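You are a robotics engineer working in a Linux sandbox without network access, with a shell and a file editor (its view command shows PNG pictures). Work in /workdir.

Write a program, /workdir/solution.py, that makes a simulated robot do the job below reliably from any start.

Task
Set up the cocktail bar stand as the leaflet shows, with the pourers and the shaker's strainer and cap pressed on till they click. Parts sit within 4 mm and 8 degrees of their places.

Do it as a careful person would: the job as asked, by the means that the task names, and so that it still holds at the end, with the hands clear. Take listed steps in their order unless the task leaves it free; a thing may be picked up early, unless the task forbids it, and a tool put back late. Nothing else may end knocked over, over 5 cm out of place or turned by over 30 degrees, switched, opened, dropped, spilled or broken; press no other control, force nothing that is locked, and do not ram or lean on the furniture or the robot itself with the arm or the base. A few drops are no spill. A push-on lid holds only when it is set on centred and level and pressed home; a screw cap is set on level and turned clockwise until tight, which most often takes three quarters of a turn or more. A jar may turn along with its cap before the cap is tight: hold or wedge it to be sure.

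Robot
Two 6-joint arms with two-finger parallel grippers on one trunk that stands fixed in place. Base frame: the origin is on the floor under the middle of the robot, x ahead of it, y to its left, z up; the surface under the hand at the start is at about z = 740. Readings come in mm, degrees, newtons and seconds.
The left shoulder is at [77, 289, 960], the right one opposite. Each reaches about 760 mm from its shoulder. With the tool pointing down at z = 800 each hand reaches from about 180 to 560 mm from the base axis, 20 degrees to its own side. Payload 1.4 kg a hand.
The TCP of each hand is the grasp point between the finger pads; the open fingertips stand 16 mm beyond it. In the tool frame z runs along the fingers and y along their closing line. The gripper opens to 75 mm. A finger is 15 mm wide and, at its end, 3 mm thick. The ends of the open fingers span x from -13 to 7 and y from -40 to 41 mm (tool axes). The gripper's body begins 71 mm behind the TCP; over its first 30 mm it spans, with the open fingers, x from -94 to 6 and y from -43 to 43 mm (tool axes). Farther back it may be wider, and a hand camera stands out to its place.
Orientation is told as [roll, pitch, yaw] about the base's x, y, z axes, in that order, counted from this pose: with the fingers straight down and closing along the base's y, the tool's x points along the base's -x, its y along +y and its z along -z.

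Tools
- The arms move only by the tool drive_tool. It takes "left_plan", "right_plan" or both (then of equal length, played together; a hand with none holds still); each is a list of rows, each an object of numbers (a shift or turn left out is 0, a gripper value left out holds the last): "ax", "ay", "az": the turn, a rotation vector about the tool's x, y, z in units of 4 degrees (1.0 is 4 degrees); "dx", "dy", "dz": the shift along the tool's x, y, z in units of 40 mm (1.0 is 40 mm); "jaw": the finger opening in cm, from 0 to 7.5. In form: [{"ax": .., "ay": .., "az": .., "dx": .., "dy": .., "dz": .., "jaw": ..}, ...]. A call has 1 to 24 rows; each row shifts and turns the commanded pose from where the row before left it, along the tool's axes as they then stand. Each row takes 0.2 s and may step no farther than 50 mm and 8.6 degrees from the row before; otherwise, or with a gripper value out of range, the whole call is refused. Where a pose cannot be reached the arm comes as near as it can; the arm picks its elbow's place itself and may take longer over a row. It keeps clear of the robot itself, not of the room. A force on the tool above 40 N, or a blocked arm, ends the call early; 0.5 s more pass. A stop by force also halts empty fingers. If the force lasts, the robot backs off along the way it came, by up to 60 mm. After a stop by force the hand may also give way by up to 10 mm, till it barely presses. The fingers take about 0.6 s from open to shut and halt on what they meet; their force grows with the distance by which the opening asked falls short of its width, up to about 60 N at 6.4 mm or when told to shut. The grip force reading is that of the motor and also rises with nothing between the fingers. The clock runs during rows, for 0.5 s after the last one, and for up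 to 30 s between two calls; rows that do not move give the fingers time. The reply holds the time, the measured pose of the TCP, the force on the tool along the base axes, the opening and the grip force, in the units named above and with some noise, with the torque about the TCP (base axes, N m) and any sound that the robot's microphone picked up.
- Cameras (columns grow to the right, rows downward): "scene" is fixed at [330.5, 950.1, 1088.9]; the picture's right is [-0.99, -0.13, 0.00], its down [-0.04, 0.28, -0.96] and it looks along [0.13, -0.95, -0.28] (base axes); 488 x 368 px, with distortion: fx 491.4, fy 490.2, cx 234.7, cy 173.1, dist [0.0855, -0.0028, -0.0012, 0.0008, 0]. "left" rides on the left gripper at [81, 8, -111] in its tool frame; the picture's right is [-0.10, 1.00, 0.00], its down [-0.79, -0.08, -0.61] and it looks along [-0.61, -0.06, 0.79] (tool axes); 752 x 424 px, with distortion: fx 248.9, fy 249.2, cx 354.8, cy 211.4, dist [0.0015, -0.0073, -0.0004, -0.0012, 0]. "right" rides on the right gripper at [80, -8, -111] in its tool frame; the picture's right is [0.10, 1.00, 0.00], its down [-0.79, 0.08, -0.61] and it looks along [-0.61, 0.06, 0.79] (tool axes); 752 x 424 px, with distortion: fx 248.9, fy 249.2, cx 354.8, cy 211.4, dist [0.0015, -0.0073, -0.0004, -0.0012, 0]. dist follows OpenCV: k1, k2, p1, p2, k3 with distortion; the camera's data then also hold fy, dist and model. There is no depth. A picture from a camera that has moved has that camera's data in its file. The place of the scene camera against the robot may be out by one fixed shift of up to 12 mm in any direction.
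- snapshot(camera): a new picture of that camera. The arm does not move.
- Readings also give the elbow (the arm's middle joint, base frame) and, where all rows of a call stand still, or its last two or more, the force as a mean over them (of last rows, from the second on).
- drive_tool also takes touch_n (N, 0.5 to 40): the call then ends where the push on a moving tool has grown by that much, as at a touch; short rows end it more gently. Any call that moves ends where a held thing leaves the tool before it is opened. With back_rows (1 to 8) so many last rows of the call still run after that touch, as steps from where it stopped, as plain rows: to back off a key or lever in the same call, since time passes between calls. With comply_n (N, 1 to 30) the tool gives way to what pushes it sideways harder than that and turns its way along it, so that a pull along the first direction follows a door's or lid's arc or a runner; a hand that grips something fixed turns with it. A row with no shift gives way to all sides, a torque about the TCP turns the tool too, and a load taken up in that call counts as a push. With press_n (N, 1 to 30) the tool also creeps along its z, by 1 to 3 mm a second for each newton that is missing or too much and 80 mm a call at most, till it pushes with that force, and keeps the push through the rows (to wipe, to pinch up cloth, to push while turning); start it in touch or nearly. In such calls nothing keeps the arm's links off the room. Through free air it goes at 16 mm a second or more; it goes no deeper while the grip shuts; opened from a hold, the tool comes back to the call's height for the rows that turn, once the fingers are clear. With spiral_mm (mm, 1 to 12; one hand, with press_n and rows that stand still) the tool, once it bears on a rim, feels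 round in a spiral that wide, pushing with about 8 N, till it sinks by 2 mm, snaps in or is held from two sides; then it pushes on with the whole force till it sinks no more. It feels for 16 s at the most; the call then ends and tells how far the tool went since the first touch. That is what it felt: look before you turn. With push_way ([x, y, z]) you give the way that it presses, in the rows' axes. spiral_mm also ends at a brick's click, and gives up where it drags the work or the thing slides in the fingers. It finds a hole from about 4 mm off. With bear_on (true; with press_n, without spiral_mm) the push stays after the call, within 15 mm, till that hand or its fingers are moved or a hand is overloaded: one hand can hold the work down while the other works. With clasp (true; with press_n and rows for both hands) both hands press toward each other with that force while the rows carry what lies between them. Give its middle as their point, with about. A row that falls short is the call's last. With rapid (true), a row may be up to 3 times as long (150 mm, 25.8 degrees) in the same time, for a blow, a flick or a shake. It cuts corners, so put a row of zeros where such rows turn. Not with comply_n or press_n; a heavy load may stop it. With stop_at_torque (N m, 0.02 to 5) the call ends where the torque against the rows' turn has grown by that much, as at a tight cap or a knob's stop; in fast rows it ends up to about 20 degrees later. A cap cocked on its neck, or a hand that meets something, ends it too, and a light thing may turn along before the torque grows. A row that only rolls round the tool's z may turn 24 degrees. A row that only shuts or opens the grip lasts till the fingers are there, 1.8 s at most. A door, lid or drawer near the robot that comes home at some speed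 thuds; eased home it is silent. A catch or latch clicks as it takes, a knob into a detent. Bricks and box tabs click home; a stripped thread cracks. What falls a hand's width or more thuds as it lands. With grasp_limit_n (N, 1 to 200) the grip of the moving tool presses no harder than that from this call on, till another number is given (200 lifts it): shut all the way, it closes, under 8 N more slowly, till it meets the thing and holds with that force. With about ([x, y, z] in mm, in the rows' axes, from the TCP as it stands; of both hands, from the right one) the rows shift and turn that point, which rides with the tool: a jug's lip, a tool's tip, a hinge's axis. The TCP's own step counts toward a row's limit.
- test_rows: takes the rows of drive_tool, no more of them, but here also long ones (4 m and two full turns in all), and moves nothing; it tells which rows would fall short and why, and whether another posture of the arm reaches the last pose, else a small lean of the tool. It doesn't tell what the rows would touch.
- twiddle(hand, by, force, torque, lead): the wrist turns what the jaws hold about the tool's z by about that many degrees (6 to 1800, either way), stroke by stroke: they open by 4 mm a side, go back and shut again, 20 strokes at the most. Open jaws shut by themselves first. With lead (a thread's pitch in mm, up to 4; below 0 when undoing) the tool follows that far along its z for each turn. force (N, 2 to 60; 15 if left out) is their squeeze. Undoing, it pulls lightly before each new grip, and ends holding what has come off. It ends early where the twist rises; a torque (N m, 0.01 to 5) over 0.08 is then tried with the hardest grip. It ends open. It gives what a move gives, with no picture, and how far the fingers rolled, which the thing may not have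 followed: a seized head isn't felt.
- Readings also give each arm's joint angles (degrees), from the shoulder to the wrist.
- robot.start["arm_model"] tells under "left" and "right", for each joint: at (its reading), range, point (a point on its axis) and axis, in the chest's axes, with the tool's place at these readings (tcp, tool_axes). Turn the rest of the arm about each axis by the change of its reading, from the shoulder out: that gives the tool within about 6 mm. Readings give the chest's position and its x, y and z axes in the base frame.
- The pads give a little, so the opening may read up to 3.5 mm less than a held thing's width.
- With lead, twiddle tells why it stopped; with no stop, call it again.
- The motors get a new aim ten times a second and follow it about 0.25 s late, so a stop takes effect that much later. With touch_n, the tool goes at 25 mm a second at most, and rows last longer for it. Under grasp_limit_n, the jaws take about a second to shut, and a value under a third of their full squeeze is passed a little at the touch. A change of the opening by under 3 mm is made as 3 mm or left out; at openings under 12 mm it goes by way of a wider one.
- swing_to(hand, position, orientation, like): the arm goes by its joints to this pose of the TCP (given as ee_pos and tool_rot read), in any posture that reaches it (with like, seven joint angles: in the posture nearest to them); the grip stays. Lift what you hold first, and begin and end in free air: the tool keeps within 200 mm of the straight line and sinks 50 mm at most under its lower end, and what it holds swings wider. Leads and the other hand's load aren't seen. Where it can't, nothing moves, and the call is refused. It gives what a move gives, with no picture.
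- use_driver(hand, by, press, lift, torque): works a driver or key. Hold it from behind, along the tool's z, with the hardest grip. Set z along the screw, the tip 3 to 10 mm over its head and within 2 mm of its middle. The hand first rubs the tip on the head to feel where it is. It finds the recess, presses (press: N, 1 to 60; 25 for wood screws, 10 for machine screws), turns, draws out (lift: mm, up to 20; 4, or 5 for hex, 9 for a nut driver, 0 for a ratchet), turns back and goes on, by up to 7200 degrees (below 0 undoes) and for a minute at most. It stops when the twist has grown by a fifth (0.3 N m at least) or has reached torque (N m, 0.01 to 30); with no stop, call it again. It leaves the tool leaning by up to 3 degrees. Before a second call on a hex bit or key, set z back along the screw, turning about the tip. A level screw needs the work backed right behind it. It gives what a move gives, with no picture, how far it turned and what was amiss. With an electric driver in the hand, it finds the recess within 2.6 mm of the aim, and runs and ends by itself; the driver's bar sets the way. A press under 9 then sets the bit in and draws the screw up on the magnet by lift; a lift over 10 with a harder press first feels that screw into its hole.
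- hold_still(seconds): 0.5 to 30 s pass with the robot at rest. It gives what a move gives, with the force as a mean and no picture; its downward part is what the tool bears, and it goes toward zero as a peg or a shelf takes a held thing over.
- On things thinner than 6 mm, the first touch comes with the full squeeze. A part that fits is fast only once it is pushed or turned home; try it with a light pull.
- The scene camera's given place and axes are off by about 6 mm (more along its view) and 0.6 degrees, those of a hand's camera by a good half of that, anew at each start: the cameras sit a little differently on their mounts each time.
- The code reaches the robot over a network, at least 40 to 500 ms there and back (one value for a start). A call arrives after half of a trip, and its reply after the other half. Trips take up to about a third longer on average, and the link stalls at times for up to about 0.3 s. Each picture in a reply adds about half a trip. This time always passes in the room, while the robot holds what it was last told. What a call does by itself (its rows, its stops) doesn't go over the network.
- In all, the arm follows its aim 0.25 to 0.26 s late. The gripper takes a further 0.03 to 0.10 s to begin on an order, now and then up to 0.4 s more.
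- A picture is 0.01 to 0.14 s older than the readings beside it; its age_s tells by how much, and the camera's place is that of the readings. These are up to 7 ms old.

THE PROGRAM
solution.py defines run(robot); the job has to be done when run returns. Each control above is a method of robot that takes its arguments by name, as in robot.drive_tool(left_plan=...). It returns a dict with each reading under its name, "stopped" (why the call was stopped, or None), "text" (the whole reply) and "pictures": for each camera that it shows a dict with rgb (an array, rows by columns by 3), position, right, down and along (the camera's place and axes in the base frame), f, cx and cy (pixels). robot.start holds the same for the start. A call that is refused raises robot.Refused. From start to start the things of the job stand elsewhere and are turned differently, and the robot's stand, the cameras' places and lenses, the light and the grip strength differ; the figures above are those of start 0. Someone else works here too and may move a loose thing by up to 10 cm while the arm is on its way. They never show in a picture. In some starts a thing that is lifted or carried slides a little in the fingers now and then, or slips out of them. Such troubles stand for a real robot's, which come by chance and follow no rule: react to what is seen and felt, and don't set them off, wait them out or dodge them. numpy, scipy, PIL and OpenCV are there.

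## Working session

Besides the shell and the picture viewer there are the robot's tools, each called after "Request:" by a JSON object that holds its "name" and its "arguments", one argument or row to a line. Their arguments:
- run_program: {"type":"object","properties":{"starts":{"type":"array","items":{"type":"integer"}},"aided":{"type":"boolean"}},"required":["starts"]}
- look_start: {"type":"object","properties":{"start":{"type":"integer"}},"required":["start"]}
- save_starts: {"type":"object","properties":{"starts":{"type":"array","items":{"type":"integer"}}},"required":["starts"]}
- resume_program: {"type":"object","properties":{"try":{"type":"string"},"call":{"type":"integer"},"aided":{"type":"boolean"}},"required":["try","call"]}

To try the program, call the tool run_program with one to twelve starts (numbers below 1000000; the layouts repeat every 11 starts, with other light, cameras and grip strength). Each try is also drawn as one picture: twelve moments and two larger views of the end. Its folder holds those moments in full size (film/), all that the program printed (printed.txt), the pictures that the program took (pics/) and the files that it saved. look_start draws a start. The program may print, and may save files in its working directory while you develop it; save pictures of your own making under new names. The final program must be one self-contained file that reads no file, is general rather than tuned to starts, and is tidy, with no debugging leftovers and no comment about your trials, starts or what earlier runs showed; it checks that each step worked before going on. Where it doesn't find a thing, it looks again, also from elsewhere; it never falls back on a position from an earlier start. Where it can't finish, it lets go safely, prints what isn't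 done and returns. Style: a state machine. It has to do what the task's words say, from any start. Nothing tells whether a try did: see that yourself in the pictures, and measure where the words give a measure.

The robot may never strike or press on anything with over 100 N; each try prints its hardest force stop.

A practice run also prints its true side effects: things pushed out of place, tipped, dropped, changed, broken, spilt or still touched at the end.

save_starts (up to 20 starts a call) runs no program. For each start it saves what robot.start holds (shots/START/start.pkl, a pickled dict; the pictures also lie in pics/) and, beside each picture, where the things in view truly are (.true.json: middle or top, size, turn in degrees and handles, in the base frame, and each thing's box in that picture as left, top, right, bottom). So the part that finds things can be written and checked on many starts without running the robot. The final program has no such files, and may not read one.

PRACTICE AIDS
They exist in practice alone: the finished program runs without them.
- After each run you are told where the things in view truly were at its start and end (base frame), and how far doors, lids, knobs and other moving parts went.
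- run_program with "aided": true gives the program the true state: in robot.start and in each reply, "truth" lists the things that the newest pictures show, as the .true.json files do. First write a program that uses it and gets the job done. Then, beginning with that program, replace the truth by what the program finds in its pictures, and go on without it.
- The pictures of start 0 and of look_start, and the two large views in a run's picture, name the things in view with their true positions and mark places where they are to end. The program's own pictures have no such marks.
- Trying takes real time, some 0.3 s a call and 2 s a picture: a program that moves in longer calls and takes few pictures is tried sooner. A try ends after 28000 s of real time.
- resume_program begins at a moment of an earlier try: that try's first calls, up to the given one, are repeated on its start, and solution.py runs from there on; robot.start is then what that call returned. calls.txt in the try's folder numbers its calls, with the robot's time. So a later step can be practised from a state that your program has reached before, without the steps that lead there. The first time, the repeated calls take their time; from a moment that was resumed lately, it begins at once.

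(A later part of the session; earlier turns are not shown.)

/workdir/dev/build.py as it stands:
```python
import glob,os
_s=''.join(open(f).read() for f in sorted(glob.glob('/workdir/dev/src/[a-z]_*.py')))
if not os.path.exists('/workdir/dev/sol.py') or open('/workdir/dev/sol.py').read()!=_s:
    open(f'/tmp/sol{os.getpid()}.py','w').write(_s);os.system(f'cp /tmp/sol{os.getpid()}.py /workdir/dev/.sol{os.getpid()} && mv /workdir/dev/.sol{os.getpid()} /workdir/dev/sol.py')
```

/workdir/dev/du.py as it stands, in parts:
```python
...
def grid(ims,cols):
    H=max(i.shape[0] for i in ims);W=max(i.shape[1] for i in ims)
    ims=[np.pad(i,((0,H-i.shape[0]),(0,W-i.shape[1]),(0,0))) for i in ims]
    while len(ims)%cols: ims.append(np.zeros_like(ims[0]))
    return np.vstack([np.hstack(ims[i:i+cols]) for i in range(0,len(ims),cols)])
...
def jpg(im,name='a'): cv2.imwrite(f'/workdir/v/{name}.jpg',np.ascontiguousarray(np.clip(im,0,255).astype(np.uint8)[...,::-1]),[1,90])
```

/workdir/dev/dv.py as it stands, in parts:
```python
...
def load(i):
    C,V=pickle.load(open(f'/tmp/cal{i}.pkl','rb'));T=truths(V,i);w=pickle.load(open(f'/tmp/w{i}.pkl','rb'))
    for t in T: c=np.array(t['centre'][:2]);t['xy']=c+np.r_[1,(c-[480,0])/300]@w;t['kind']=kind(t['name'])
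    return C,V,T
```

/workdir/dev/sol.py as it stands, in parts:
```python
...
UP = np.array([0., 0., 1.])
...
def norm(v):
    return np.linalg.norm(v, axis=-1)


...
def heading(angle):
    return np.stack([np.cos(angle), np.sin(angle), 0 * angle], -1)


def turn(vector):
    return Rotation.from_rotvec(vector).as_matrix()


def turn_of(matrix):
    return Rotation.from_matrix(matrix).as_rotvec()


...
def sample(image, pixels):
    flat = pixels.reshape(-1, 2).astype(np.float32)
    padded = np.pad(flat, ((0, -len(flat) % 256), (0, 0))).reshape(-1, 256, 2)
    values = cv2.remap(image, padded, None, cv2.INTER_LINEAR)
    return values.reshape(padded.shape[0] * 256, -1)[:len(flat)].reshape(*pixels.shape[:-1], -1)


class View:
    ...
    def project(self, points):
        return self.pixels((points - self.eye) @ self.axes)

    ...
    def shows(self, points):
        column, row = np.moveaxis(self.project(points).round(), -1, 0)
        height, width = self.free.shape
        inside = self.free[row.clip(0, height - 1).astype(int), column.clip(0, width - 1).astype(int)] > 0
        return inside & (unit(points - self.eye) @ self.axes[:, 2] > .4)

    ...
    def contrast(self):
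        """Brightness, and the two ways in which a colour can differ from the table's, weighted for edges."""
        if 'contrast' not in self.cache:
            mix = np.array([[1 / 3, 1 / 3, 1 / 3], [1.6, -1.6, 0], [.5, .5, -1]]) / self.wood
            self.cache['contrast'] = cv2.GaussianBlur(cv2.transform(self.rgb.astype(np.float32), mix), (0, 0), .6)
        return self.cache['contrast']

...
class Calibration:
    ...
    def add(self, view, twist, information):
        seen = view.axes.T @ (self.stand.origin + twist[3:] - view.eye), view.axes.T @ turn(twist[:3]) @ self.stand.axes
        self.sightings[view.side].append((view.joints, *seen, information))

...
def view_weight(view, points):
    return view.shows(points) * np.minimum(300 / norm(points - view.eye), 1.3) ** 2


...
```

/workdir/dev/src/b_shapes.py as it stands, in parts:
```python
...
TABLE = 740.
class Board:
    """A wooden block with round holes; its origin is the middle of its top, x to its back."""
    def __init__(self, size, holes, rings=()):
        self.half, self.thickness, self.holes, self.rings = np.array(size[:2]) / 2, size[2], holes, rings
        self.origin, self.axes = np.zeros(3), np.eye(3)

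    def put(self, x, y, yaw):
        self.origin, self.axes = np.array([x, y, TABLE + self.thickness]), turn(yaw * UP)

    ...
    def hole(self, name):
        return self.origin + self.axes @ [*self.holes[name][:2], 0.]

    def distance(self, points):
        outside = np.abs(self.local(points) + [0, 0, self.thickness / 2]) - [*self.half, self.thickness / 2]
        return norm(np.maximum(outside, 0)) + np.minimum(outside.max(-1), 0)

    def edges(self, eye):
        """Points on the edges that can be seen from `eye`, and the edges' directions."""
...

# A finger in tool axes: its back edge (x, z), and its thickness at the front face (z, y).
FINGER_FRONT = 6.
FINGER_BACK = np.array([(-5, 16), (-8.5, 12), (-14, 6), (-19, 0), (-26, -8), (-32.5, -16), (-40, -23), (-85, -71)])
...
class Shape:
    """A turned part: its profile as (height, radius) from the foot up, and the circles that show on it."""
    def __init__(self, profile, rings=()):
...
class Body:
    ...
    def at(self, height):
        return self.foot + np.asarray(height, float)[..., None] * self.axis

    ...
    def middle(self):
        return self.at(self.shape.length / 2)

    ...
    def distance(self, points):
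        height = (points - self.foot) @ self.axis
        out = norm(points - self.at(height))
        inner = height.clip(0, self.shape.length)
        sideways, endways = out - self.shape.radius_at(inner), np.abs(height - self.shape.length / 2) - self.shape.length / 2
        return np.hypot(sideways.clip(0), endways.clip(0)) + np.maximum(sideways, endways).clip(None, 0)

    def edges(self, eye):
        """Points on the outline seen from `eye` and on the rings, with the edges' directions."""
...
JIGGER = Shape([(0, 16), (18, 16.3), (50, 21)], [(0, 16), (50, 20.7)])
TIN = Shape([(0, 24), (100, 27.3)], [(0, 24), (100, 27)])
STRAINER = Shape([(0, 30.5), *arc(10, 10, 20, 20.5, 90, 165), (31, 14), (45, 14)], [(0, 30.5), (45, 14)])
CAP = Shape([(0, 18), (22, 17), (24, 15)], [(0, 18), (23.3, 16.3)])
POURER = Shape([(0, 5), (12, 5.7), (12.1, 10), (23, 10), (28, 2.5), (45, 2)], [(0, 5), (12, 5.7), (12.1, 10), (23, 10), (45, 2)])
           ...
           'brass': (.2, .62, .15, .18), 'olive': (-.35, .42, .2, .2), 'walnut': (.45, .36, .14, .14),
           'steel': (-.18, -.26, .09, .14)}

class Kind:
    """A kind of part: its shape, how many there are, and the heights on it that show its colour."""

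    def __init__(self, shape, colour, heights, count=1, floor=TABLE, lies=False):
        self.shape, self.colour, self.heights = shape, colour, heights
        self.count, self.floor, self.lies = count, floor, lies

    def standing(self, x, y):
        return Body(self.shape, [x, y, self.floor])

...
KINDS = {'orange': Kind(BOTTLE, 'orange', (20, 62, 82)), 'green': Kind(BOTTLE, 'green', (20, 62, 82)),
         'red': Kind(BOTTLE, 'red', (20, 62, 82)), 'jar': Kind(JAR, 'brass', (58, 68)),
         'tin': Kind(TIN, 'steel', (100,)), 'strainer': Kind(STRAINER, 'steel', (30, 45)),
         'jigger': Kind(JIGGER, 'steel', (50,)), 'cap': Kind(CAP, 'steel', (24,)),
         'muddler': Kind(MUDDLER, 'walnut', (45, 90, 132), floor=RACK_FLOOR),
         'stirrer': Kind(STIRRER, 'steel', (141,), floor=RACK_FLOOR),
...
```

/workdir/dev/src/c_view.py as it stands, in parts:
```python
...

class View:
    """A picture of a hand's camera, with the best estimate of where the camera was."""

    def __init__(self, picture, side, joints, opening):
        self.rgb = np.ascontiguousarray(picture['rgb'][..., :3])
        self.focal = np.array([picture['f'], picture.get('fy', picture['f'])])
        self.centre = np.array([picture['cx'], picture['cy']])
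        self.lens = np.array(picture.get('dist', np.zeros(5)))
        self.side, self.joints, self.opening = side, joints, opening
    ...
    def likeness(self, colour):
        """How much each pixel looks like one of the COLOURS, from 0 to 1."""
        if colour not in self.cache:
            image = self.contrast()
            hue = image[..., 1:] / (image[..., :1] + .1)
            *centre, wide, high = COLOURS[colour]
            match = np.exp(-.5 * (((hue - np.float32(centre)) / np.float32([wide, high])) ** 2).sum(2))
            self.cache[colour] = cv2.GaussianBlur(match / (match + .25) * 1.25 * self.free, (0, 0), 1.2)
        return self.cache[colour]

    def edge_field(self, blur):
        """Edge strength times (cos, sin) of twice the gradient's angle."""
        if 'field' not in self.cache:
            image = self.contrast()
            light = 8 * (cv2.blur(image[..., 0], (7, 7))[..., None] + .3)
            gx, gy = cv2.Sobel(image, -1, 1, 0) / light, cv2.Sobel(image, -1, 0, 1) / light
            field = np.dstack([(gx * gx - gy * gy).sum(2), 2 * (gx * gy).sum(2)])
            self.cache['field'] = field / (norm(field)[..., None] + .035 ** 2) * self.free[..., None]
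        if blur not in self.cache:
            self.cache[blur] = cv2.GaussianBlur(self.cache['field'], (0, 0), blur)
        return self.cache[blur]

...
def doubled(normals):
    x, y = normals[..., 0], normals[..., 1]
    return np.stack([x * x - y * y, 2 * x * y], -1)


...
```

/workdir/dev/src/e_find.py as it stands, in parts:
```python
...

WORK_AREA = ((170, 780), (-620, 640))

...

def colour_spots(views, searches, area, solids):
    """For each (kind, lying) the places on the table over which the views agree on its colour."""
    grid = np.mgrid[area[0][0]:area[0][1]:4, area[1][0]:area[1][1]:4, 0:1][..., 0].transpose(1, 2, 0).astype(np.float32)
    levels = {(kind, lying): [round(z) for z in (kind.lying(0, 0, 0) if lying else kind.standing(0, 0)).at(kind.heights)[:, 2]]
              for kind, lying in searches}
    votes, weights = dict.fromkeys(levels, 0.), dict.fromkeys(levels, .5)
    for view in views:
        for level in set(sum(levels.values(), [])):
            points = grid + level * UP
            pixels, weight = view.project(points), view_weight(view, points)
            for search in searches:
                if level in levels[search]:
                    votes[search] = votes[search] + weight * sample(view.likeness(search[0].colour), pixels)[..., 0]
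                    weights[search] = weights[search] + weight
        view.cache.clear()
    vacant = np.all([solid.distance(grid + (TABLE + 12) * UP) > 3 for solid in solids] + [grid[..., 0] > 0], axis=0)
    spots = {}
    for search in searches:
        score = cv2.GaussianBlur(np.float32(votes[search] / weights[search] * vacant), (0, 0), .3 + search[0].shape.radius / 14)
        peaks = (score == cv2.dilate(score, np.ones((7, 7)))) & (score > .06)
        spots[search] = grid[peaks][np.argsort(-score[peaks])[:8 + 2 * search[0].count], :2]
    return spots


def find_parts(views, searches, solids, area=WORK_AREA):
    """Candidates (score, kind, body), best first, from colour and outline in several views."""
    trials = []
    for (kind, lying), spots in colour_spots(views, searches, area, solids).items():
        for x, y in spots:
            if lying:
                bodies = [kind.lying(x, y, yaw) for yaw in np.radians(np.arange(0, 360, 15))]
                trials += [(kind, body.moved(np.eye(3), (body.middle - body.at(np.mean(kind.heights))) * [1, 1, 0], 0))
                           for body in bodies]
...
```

View /workdir/v/a.jpg

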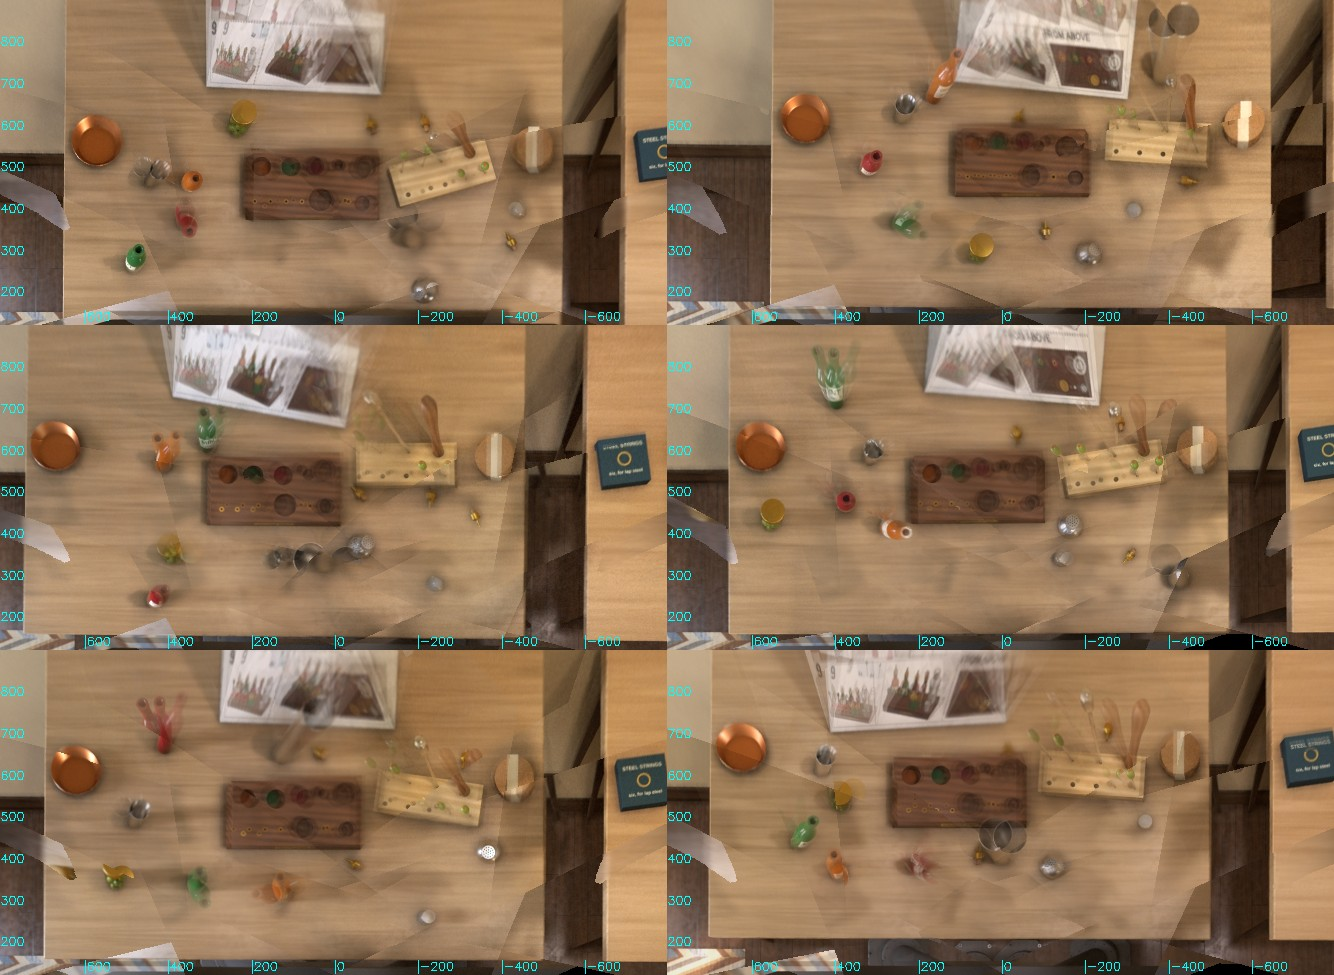

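```bash
cd /workdir/dev; cat > t.py <<'E'
from dv import *
ims=[];L=[]
for i in range(11):
    C,V,T=load(i)
    P=np.array([t['xy'] for t in T if t['kind']=='pick']);st=[t for t in T if t['kind']=='stirrer'][0];mu=[t for t in T if t['kind']=='muddler'][0]
    R=turn(np.radians(mu['yaw']+90)*UP);loc=(np.c_[np.vstack([P,st['xy']])-mu['xy'],np.zeros(5)]@R)[:,:2];L.append(np.vstack([loc[:4][np.argsort(loc[:4,1])],loc[4]]))
    if i in (6,9):
      for z in (764,770):
        g=np.r_[mu['xy'],0]+np.mgrid[40:-110:-.45,240:-70:-.45,z:z+1][...,0].transpose(1,2,0)@R.T;S=0;W=1e-6
        for v in V:
            w=(view_weight(v,g)>.5)[...,None]*1.;S=S+w*sample(v.rgb,v.project(g))/v.wood;W=W+w
        im=(S/W*[170,135,100]).clip(0,255).astype(np.uint8)
        for x in range(-100,40,20): cv2.putText(im,'-%d'%x if 0 else str(x),(0,int((40-x)/.45)+4),0,.4,(0,0,255))
        for y in range(-60,240,20): cv2.putText(im,'|%d'%y,(int((240-y)/.45)-1,325),0,.35,(0,0,255))
        ims.append(im)
print(np.mean(L,0).T,np.std(L,0).T);jpg(grid(ims,2))
# leaflet
for i in (0,6,8):
    C,V,T=load(i);x0,y0,yw={0:(683,98,-2),6:(723,-23,-4),8:(718,65,-2)}[i]
    best=[]
    for tilt in range(10,50,4):
        R=turn(np.radians(yw)*UP)@turn(np.radians([0,tilt,0]));g=[x0,y0,740]+np.mgrid[0:1,-190:190:2,20:220:2][:,0].transpose(1,2,0)@R.T
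        I=[(sample(v.contrast(),v.project(g))[...,0],v.shows(g)) for v in V];n=sum(w*1. for _,w in I);m=sum(a*w for a,w in I)/np.maximum(n,1)
        best.append(np.abs(cv2.Laplacian(m,-1))[n>3].mean())
    print(i,np.array(best)*100)
E
python3 t.py
```

```text
[[-53.5  -53.2   -0.8    2.15   2.53]
 [-21.48  22.65 129.4  174.99  67.32]] [[0.5  0.36 1.17 1.36 0.64]
 [0.45 0.47 0.21 0.38 0.28]]
0 [4.65 4.73 4.8  5.11 6.03 5.77 4.88 4.28 4.03 3.83]
6 [4.05 4.1  4.15 4.41 5.04 5.27 4.18 3.78 3.56 3.35]
8 [3.69 3.65 3.73 3.95 4.39 4.79 3.65 3.23 3.05 2.79]
```

View /workdir/v/a.jpg

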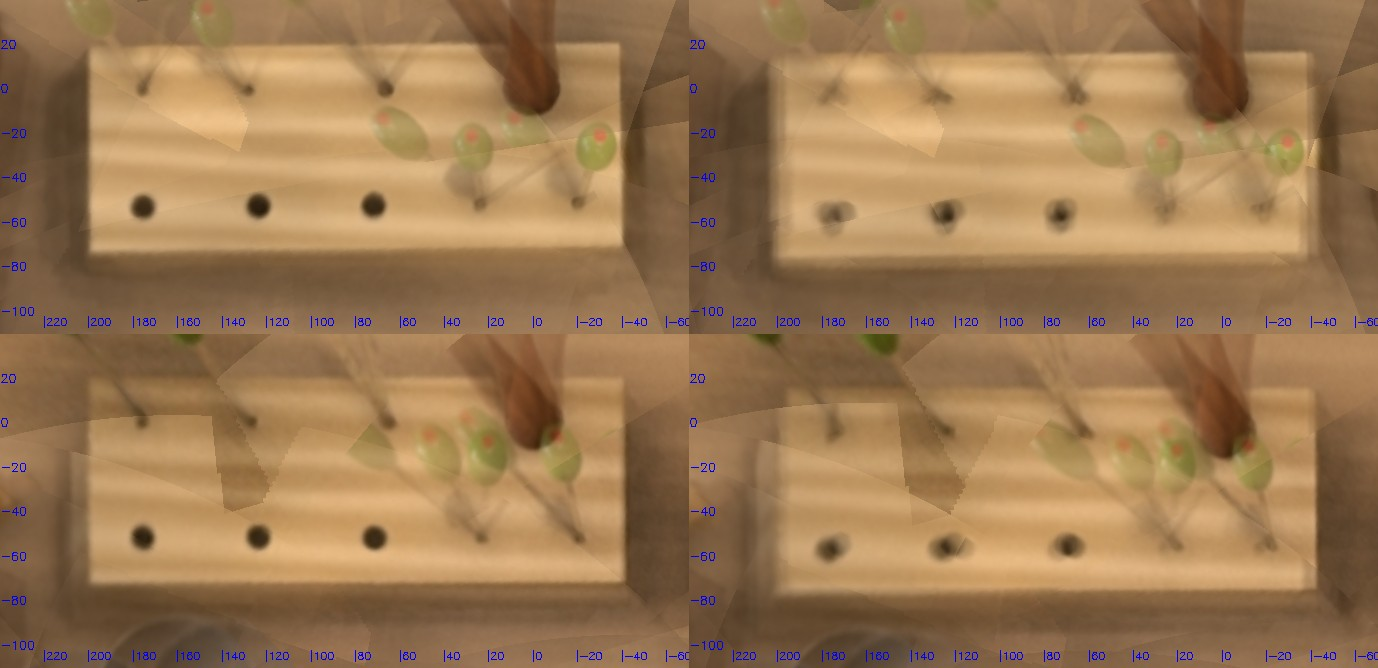

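```bash
cd /workdir/dev; python3 - <<'E'
s=open('src/b_shapes.py').read()
s=s.replace("""
# A finger in tool axes""","""RACK_SIZE = (92, 240, 24)
RACK_HOLES = dict(enumerate([(25.5, -80, 12.2), (25.5, -13.5, 3.), (25.5, 95.5, 2.25), (25.5, 48, 2.25), (-26, -56, 2.25),
                             (-26, -100, 2.25), (-26, 95.5, 5.7), (-26, 43.5, 5.7), (-26, -8, 5.7)]))
LEAFLET_SIZE, LEAFLET_LEAN = (300, 420, 20), np.radians(28)

# A finger in tool axes""")
s=s.replace("""    def __init__(self, shape, colour, heights, count=1, floor=TABLE, lies=False):
        self.shape, self.colour, self.heights = shape, colour, heights
""","""    def __init__(self, shape, colour, heights, count=1, floor=TABLE, lies=False, rim=0):
        self.shape, self.colour, self.heights, self.rim = shape, colour, heights, rim
""")
a=s.index("         'tin': Kind(");b=s.index("         'muddler': Kind")
s=s[:a]+"""         'tin': Kind(TIN, 'steel', (100,), rim=27), 'strainer': Kind(STRAINER, 'steel', (30, 45), rim=14),
         'jigger': Kind(JIGGER, 'steel', (50,), rim=20.5), 'cap': Kind(CAP, 'steel', (24,), rim=14.5),
"""+s[b:]
s=s.replace("CAP = Shape([(0, 18), (22, 17), (24, 15)], [(0, 18), (23.3, 16.3)])","CAP = Shape([(0, 18), (20, 17), (24, 14.5)], [(0, 18), (24, 14.5)])")
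s=s.replace("'steel': (-.18, -.26, .09, .14)}","'steel': (-.18, -.26, .09, .14), 'paper': (-.2, -.35, .1, .15), 'pine': (-.04, .16, .06, .08)}")
open('src/b_shapes.py','w').write(s)
s=open('src/c_view.py').read()
a=s.index("            image = self.contrast()\n            light");b=s.index("        if blur not in self.cache")
s=s[:a]+"            self.cache['field'] = edge_field(self.contrast()) * self.free[..., None]\n"+s[b:]
s=s.replace("""        \"\"\"Edge strength times (cos, sin) of twice the gradient's angle.\"\"\"
""","")
s=s.replace("""class View:""","""def edge_field(contrast, faint=.035):
    \"\"\"Edge strength, from 0 to 1, times (cos, sin) of twice the gradient's angle.\"\"\"
    light = 8 * (cv2.blur(contrast[..., 0], (7, 7))[..., None] + .3)
    gx, gy = cv2.Sobel(contrast, -1, 1, 0) / light, cv2.Sobel(contrast, -1, 0, 1) / light
    field = np.dstack([(gx * gx - gy * gy).sum(2), 2 * (gx * gy).sum(2)])
    return field / (norm(field)[..., None] + faint ** 2)


class View:""")
open('src/c_view.py','w').write(s)
s=open('src/e_find.py').read()
a=s.index("WORK_AREA");b=s.index("def find_parts")
s=s[:a]+'''CELL = 3


def view_weight(view, points):
    return view.shows(points) * np.minimum(300 / norm(points - view.eye), 1.3) ** 2


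def floor_grid(area):
    """Points over ((x0, x1), (y0, y1)); x grows with the column and y with the row."""
    return np.mgrid[area[0][0]:area[0][1]:CELL, area[1][0]:area[1][1]:CELL, 0:1][..., 0].T.astype(np.float32)


def overhead(views, grid, wanted):
    """Maps of the grid, averaged over the views. `wanted` holds (level, colour); without colour it is the edges."""
    totals, weights = dict.fromkeys(wanted, 0.), {level: .3 for level, _ in wanted}
    for view in views:
        for level in weights:
            points = grid + np.float32(level * UP)
            pixels, weight = view.project(points), np.float32(view_weight(view, points))[..., None]
            weights[level] = weights[level] + weight
            for colour in {colour for at, colour in wanted if at == level}:
                image = sample(view.likeness(colour), pixels) if colour else edge_field(sample(view.contrast(), pixels))
                totals[level, colour] = totals[level, colour] + weight * image
        view.cache.clear()
    return {key: total / weights[key[0]] for key, total in totals.items()}


def match_outline(field, points, ways):
    """How well level edges, given about their origin, fit an overhead edge map at each cell."""
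    reach = int(np.abs(points[:, :2]).max() / CELL) + 2
    kernel = np.zeros((2 * reach + 1, 2 * reach + 1, 2), np.float32)
    column, row = (points[:, :2] / CELL).round().astype(int).T + reach
    np.add.at(kernel, (row, column), -doubled(ways) / len(points))
    return sum(cv2.filter2D(cv2.GaussianBlur(field[..., k], (0, 0), .6), -1, kernel[..., k]) for k in (0, 1))


def best_cell(grid, score_at, yaws):
    """The x, y and yaw with the highest score."""
    scores = np.array([score_at(yaw) for yaw in yaws])
    k, row, column = np.unravel_index(scores.argmax(), scores.shape)
    return *grid[row, column, :2], yaws[k]


def find_rack(views, stand):
    rack = Board(RACK_SIZE, RACK_HOLES)
    grid, level = floor_grid(((250, 800), (-700, 700))), TABLE + rack.thickness
    maps = overhead(views, grid, [(level, None), (level, 'pine')])
    pine = cv2.blur(maps[level, 'pine'], (25, 25)) * (stand.distance(grid + level * UP) > 35)
    points, ways = rack.edges(UP)
    rack.put(*best_cell(grid, lambda yaw: pine ** .5 * match_outline(maps[level, None], points @ turn(-yaw * UP),
                                                                     ways @ turn(-yaw * UP)), np.radians(np.arange(-60, 61, 1.5))))
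    return rack


def find_leaflet(views, stand):
    """The leaflet leans back behind the stand; its foot is where the table ends and paper begins."""
    grid = floor_grid(((stand.origin[0] + 50, 1000), (-700, 700)))
    paper = overhead(views, grid, [(TABLE, 'paper')])[TABLE, 'paper']
    patch = floor_grid(((-240, 241), (-240, 241)))

    def score_at(yaw):
        back, left = np.moveaxis(patch @ turn(yaw * UP), -1, 0)[:2]
        inside = (back > 0) & (np.abs(left) < LEAFLET_SIZE[1] / 2)
        return cv2.filter2D(paper, -1, np.float32((2. * inside - 1) * (np.abs(back) < 20) * (np.abs(left) < 235)))

    x, y, yaw = best_cell(grid, score_at, np.radians(np.arange(-30, 31, 2)))
    leaflet = Board(LEAFLET_SIZE, {})
    leaflet.axes = turn(yaw * UP) @ turn([0, LEAFLET_LEAN - np.pi / 2, 0])
    leaflet.origin = [x, y, TABLE] + leaflet.axes[:, 0] * leaflet.half[0]
    return leaflet


def likely_spots(views, searches, area, solids):
    """For each (kind, lying) the places where the views agree on its colour and on its rim."""
    grid = floor_grid(area)
    levels = {(kind, lying): [round(z / 2) * 2 for z in (kind.lying(0, 0, 0) if lying else kind.standing(0, 0)).at(kind.heights)[:, 2]]
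              for kind, lying in searches}
    wanted = [(level, kind.colour) for kind, lying in searches for level in levels[kind, lying]]
    maps = overhead(views, grid, wanted + [(levels[kind, lying][-1], None) for kind, lying in searches if kind.rim and not lying])
    spots = {}
    for kind, lying in searches:
        colour = np.mean([maps[level, kind.colour] for level in levels[kind, lying]], axis=0)
        score = cv2.GaussianBlur(colour, (0, 0), .3 + kind.shape.radius / 10)
        if kind.rim and not lying:
            out = heading(np.linspace(0, 2 * np.pi, 90, endpoint=False))
            score = (.3 + score) * match_outline(maps[levels[kind, lying][-1], None], kind.rim * out, np.cross(UP, out))
        else:
            score = score - .8 * cv2.GaussianBlur(colour, (0, 0), 3 + kind.shape.radius / 2)
        for solid in solids:
            score *= solid.distance(grid + (levels[kind, lying][0] if kind.floor > TABLE else TABLE + 12) * UP) > 5
        peaks = (score == cv2.dilate(score, np.ones((9, 9)))) & (score > .02)
        spots[kind, lying] = grid[peaks][np.argsort(-score[peaks])[:5 + 2 * kind.count], :2]
    return spots


'''+s[b:]
s=s.replace("def find_parts(views, searches, solids, area=WORK_AREA):","def find_parts(views, searches, area, solids):").replace("colour_spots(views","likely_spots(views")
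open('src/e_find.py','w').write(s)
E
cat > t.py <<'E'
from dv import *
for i in map(int,sys.argv[1:]):
    C,V,T=load(i);t=time.time();rack=find_rack(V,C.stand);leaf=find_leaflet(V,C.stand);t1=time.time()-t
    y=C.stand.origin[1];F=find_parts(V,[(k,k.lies) for k in KINDS.values()],((160,790),(y-560,y+560)),[C.stand,rack,leaf]);o=[]
    for n,k in KINDS.items():
        P=np.array([t['xy'] for t in T if t['kind']==n]).reshape(-1,2);got=[];bad=[]
        for s,kk,b in F:
            if kk is k:
                d=norm(P-b.middle[:2]) if len(P) else np.array([99.])
                if d.min()<12:
                    if d.argmin() not in [g[0] for g in got]: got.append((d.argmin(),s,d.min()))
                elif min(norm(t['xy']-b.middle[:2]) for t in T)>25: bad.append((s,b.middle[:2]))
        o.append(f"{n[:4]} "+','.join('%d(%d)'%(100*g[1],g[2]) for g in got)+('!' if len(got)<len(P) else '')+'/%d'%(100*bad[0][0] if bad else 0)+('@%d,%d'%tuple(bad[0][1]) if bad and (not got or bad[0][0]>.7*got[-1][1]) else ''))
    mu=[t for t in T if t['kind']=='muddler'][0]
    print(i,'%.0f/%.0fs'%(t1,time.time()-t),'rack',(rack.hole(0)[:2]-mu['xy']).round(),round(np.degrees(turn_of(rack.axes)[2])-mu['yaw']-90),'leaf',(leaf.origin-leaf.axes[:,0]*150)[:2].round(),'\n  ',' '.join(o),flush=True)
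E
python3 build.py; python3 t.py 0 1 2 3 4 & python3 t.py 5 6 7 8 9 10; wait
```

```text
0 2/11s rack [ 0. -1.] 0 leaf [681.  98.] 
   oran 51(0)/4 gree 55(2)/4 red 54(0)/3 jar 68(1)/5 tin 41(0)/16 stra 39(1)/13 jigg 36(2)/21 cap 29(2)/19 mudd 66(0)/2 stir 25(1)/14 pick 28(0),26(0),21(1),20(0)/6 pour 22(2),22(1),15(1)/8
5 2/11s rack [2. 1.] 0 leaf [688. 182.] 
   oran 63(1)/5 gree 51(0)/5 red 59(0)/4 jar 59(0)/5 tin 39(1)/11 stra 35(2)/12 jigg 42(1)/24 cap /37@280,-249 mudd 62(1)/5 stir 33(1)/19 pick 30(0),25(0),24(2),18(1)/6 pour 27(1),23(3),20(1)/6
1 2/11s rack [1. 0.] 0 leaf [671.  20.] 
   oran 42(2)/5 gree 56(1)/6 red 56(2)/4 jar 68(0)/9 tin 42(2)/14 stra 32(2)/16 jigg 42(0)/24 cap /30@424,-533 mudd 55(1)/14 stir 27(1)/17 pick 26(1),25(1),23(1),22(0)/5 pour 26(0),25(1),10(1)/6
6 2/11s rack [1. 2.] 2 leaf [720. -25.] 
   oran 49(1)/4 gree 54(0)/7 red 52(1)/3 jar 55(3)/4 tin 39(1)/13 stra 35(0)/16 jigg 37(0)/26@752,-200 cap /41@337,-143 mudd 61(1)/3 stir 33(1)/25@162,564 pick 29(1),27(0),26(2),26(1)/3 pour 28(2),21(1),17(2)/8
2 2/11s rack [ 1. -1.] 0 leaf [682. -97.] 
   oran 37(0)/4 gree 59(0)/7 red 49(0)/4 jar 66(0)/5 tin 44(0)/12 stra 40(1)/24 jigg 36(0)/32@705,-273 cap /34@399,-322 mudd 55(1)/16 stir 27(2)/16 pick 26(1),25(1),20(1),18(0)/5 pour 20(0),17(2),17(3)/9
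7 2/11s rack [1. 1.] 0 leaf [711. 116.] 
   oran 49(1)/5 gree 57(1)/7 red 58(0)/3 jar 64(0)/4 tin 35(1)/13 stra 29(2)/14 jigg 48(2)/23 cap /30@369,-441 mudd 65(2)/3 stir 26(1)/18 pick 31(0),30(1),23(0),21(1)/5 pour 22(2),20(1),11(1)/6
3 2/11s rack [-1. -0.] 0 leaf [679.  14.] 
   oran 61(0)/4 gree 57(0)/9 red 43(0)/4 jar 69(1)/6 tin 31(1)/15 stra 16(0)/17@742,-158 jigg 38(0)/26 cap 41(0)/16 mudd 45(0)/9 stir 24(1)/19@475,-545 pick 30(2),27(1),25(1),20(1)/12 pour 24(0),18(1),17(0)/7
8 2/11s rack [2. 2.] 0 leaf [718.  65.] 
   oran 51(0)/4 gree 57(1)/7 red 55(1)/4 jar 42(0)/5 tin 26(0)/15 stra 27(2)/11 jigg 36(0)/20 cap /43@259,-220 mudd 62(2)/4 stir 29(0)/18 pick 27(1),27(1),24(0),21(2)/5 pour 26(0),22(1),16(2)/7
4 2/10s rack [-0. -0.] 0 leaf [656. 209.] 
   oran 50(1)/3 gree 50(1)/5 red 59(0)/4 jar 50(0)/7 tin 35(1)/15 stra 12(0)/15@680,325 jigg 47(2)/23 cap 43(2)/19 mudd 53(0)/9 stir 31(1)/11 pick 28(2),27(0),27(1),24(1)/8 pour 25(2),21(2),15(2)/7
9 2/10s rack [ 1. -1.] 0 leaf [701. 239.] 
   oran 59(0)/4 gree 61(0)/4 red 55(0)/3 jar 36(1)/4 tin 49(1)/12 stra 36(0)/15 jigg 43(1)/22 cap /38@365,-220 mudd 64(1)/4 stir 24(0)/15 pick 32(0),31(0),22(0),21(0)/3 pour 32(1),22(0),17(1)/5
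10 2/11s rack [3. 1.] 1 leaf [713. 200.] 
   oran 51(0)/5 gree 53(1)/11 red 65(0)/4 jar 61(4)/5 tin 57(1)/16 stra 32(2)/13 jigg 35(5)/21 cap 27(2)/20@192,200 mudd 65(1)/7 stir 26(0)/9 pick 32(1),29(1),27(2),22(1)/4 pour 24(1),23(3),7(9)/7@761,64
```

```bash
cd /workdir; ls; ls dev dev/src runs; wc -l dev/src/*.py; cat dev/src/a_kin.py
```

```text
dev
pics
runs
shots
solution.py
start0
v
dev:
ba.py
ba_007_start4.pkl
build.py
cal.pkl
crop.py
du.py
dv.py
e1.py
e2.py
e3.py
e4.py
e5.py
e6.py
fitarm.py
fitstand.py
kin0.py
lib0.py
lib1.py
lib2.py
m.py
mkcal.py
mont.py
pool.py
pool2.py
sn.py
sol.py
src
st_007_start4.pkl
t.py
tr.py
truecam.py

dev/src:
a_kin.py
b_shapes.py
c_view.py
d_calib.py
e_find.py

runs:
002_start1
003_start4
004_start4
005_start4
006_start4
007_start4
008_start4
009_start4
010_start0
010_start1
010_start2
010_start3
011_start10
011_start4
011_start5
011_start6
011_start7
011_start8
011_start9
  111 dev/src/a_kin.py
  230 dev/src/b_shapes.py
  162 dev/src/c_view.py
  168 dev/src/d_calib.py
  133 dev/src/e_find.py
  804 total
import copy

import cv2
import numpy as np
from scipy.spatial.transform import Rotation

cv2.setNumThreads(1)
RNG = np.random.default_rng(0)
UP = np.array([0., 0., 1.])

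# ---------------------------------------------------------------- the arms' geometry (mm, radians)

SIGN = {'left': 1, 'right': -1}
UPPER_ARM, FOREARM, FOREARM_BEND, WRIST = 264., 252.26, np.radians(13.76), 74.
WRIST_TO_TCP = np.array([44., 0., 166.3])
JOINT_LOW = np.radians([-148, -88, 2, -88, -88, -118])
JOINT_HIGH = np.radians([148, 118, 175, 88, 88, 118])
FINGERS_DOWN = np.diag([-1., 1., -1.])


def unit(v):
    return v / np.maximum(np.linalg.norm(v, axis=-1, keepdims=True), 1e-9)


def norm(v):
    return np.linalg.norm(v, axis=-1)


def dot(a, b):
    return (a * b).sum(-1)


def wrap(angle):
    return (angle + np.pi) % (2 * np.pi) - np.pi


def heading(angle):
    return np.stack([np.cos(angle), np.sin(angle), 0 * angle], -1)


def turn(vector):
    return Rotation.from_rotvec(vector).as_matrix()


def turn_of(matrix):
    return Rotation.from_matrix(matrix).as_rotvec()


def tool_axes(yaw, lean):
    """The tool closing level, its fingers leaning from straight down toward the heading `yaw`."""
    ahead, lean = heading(np.asarray(yaw, float)), np.asarray(lean, float)[..., None]
    z = np.sin(lean) * ahead - np.cos(lean) * UP
    y = np.cross(UP, ahead) + 0 * z
    return np.stack([np.cross(y, z), y, z], -1)


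def arm_base(side):
    return np.array([60., 300. * SIGN[side], 960.])


def forward(side, q):
    """TCP, tool axes and the places of elbow, forearm end and wrist for joint angles q[..., 6]."""
    out = heading(q[..., 0])
    across = np.cross(UP, out)
    a = np.moveaxis(q, -1, 0)[..., None]

    def way(pitch):
        return np.sin(pitch) * out + np.cos(pitch) * UP

    pitch = a[1] + a[2] + a[3]
    elbow = arm_base(side) + 20 * out + UPPER_ARM * way(a[1])
    forearm = elbow + FOREARM * way(a[1] + a[2] - FOREARM_BEND)
    wrist = forearm + WRIST * way(pitch)
    z = np.cos(a[4]) * way(pitch) + np.sin(a[4]) * across
    y = np.cos(a[5]) * (np.cos(a[4]) * across - np.sin(a[4]) * way(pitch)) + np.sin(a[5]) * way(pitch - np.pi / 2)
    axes = np.stack([np.cross(y, z), y, z], -1)
    return wrist + axes @ WRIST_TO_TCP, axes, np.stack([elbow, forearm, wrist], -2)


def inverse(side, tcp, axes):
    """Joint angles for tool poses; NaN where they are out of reach."""
    wrist = tcp - axes @ WRIST_TO_TCP - arm_base(side)
    azimuth = np.arctan2(wrist[..., 1], wrist[..., 0])
    out = heading(azimuth)
    across = np.cross(UP, out)
    y, z = axes[..., 1], axes[..., 2]
    swing = np.arcsin(np.clip(dot(z, across), -1, 1))
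    pitch = np.arctan2(dot(z, out), z[..., 2]) % (2 * np.pi)
    r = dot(wrist, out) - 20 - WRIST * np.sin(pitch)
    h = wrist[..., 2] - WRIST * np.cos(pitch)
    cos = (r * r + h * h - UPPER_ARM ** 2 - FOREARM ** 2) / (2 * UPPER_ARM * FOREARM)
    bend = np.arccos(np.where(np.abs(cos) <= 1, cos, np.nan))
    shoulder = np.arctan2(r, h) - np.arctan2(FOREARM * np.sin(bend), UPPER_ARM + FOREARM * cos)
    s, c = np.sin(pitch)[..., None], np.cos(pitch)[..., None]
    level = np.cos(swing)[..., None] * across - np.sin(swing)[..., None] * (s * out + c * UP)
    roll = np.arctan2(dot(y, s * UP - c * out), dot(y, level))
    elbow = bend + FOREARM_BEND
    return np.stack([azimuth, shoulder, elbow, pitch - shoulder - elbow, swing, roll], -1)


def joint_room(q):
    """Degrees to the nearest joint limit or to the stretched elbow; negative when out of reach."""
    room = np.minimum(q - JOINT_LOW, JOINT_HIGH - q).min(-1)
    return np.degrees(np.nan_to_num(np.minimum(room, q[..., 2] - FOREARM_BEND - .2), nan=-1.))


def gravity_torque(side, q):
    """Rough torque of the arm's own weight on each joint, N m."""
    tcp, axes, links = forward(side, q[..., None, :] + 1e-4 * np.eye(7, 6))
    height = 1.1 * links[..., 0, 2] + .95 * links[..., 1, 2] + 1.2 * (tcp + axes @ [-38., 0., -120.])[..., 2]
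    return 9.81e-3 * (height[..., 6:] - height[..., :6]) / 1e-4
```

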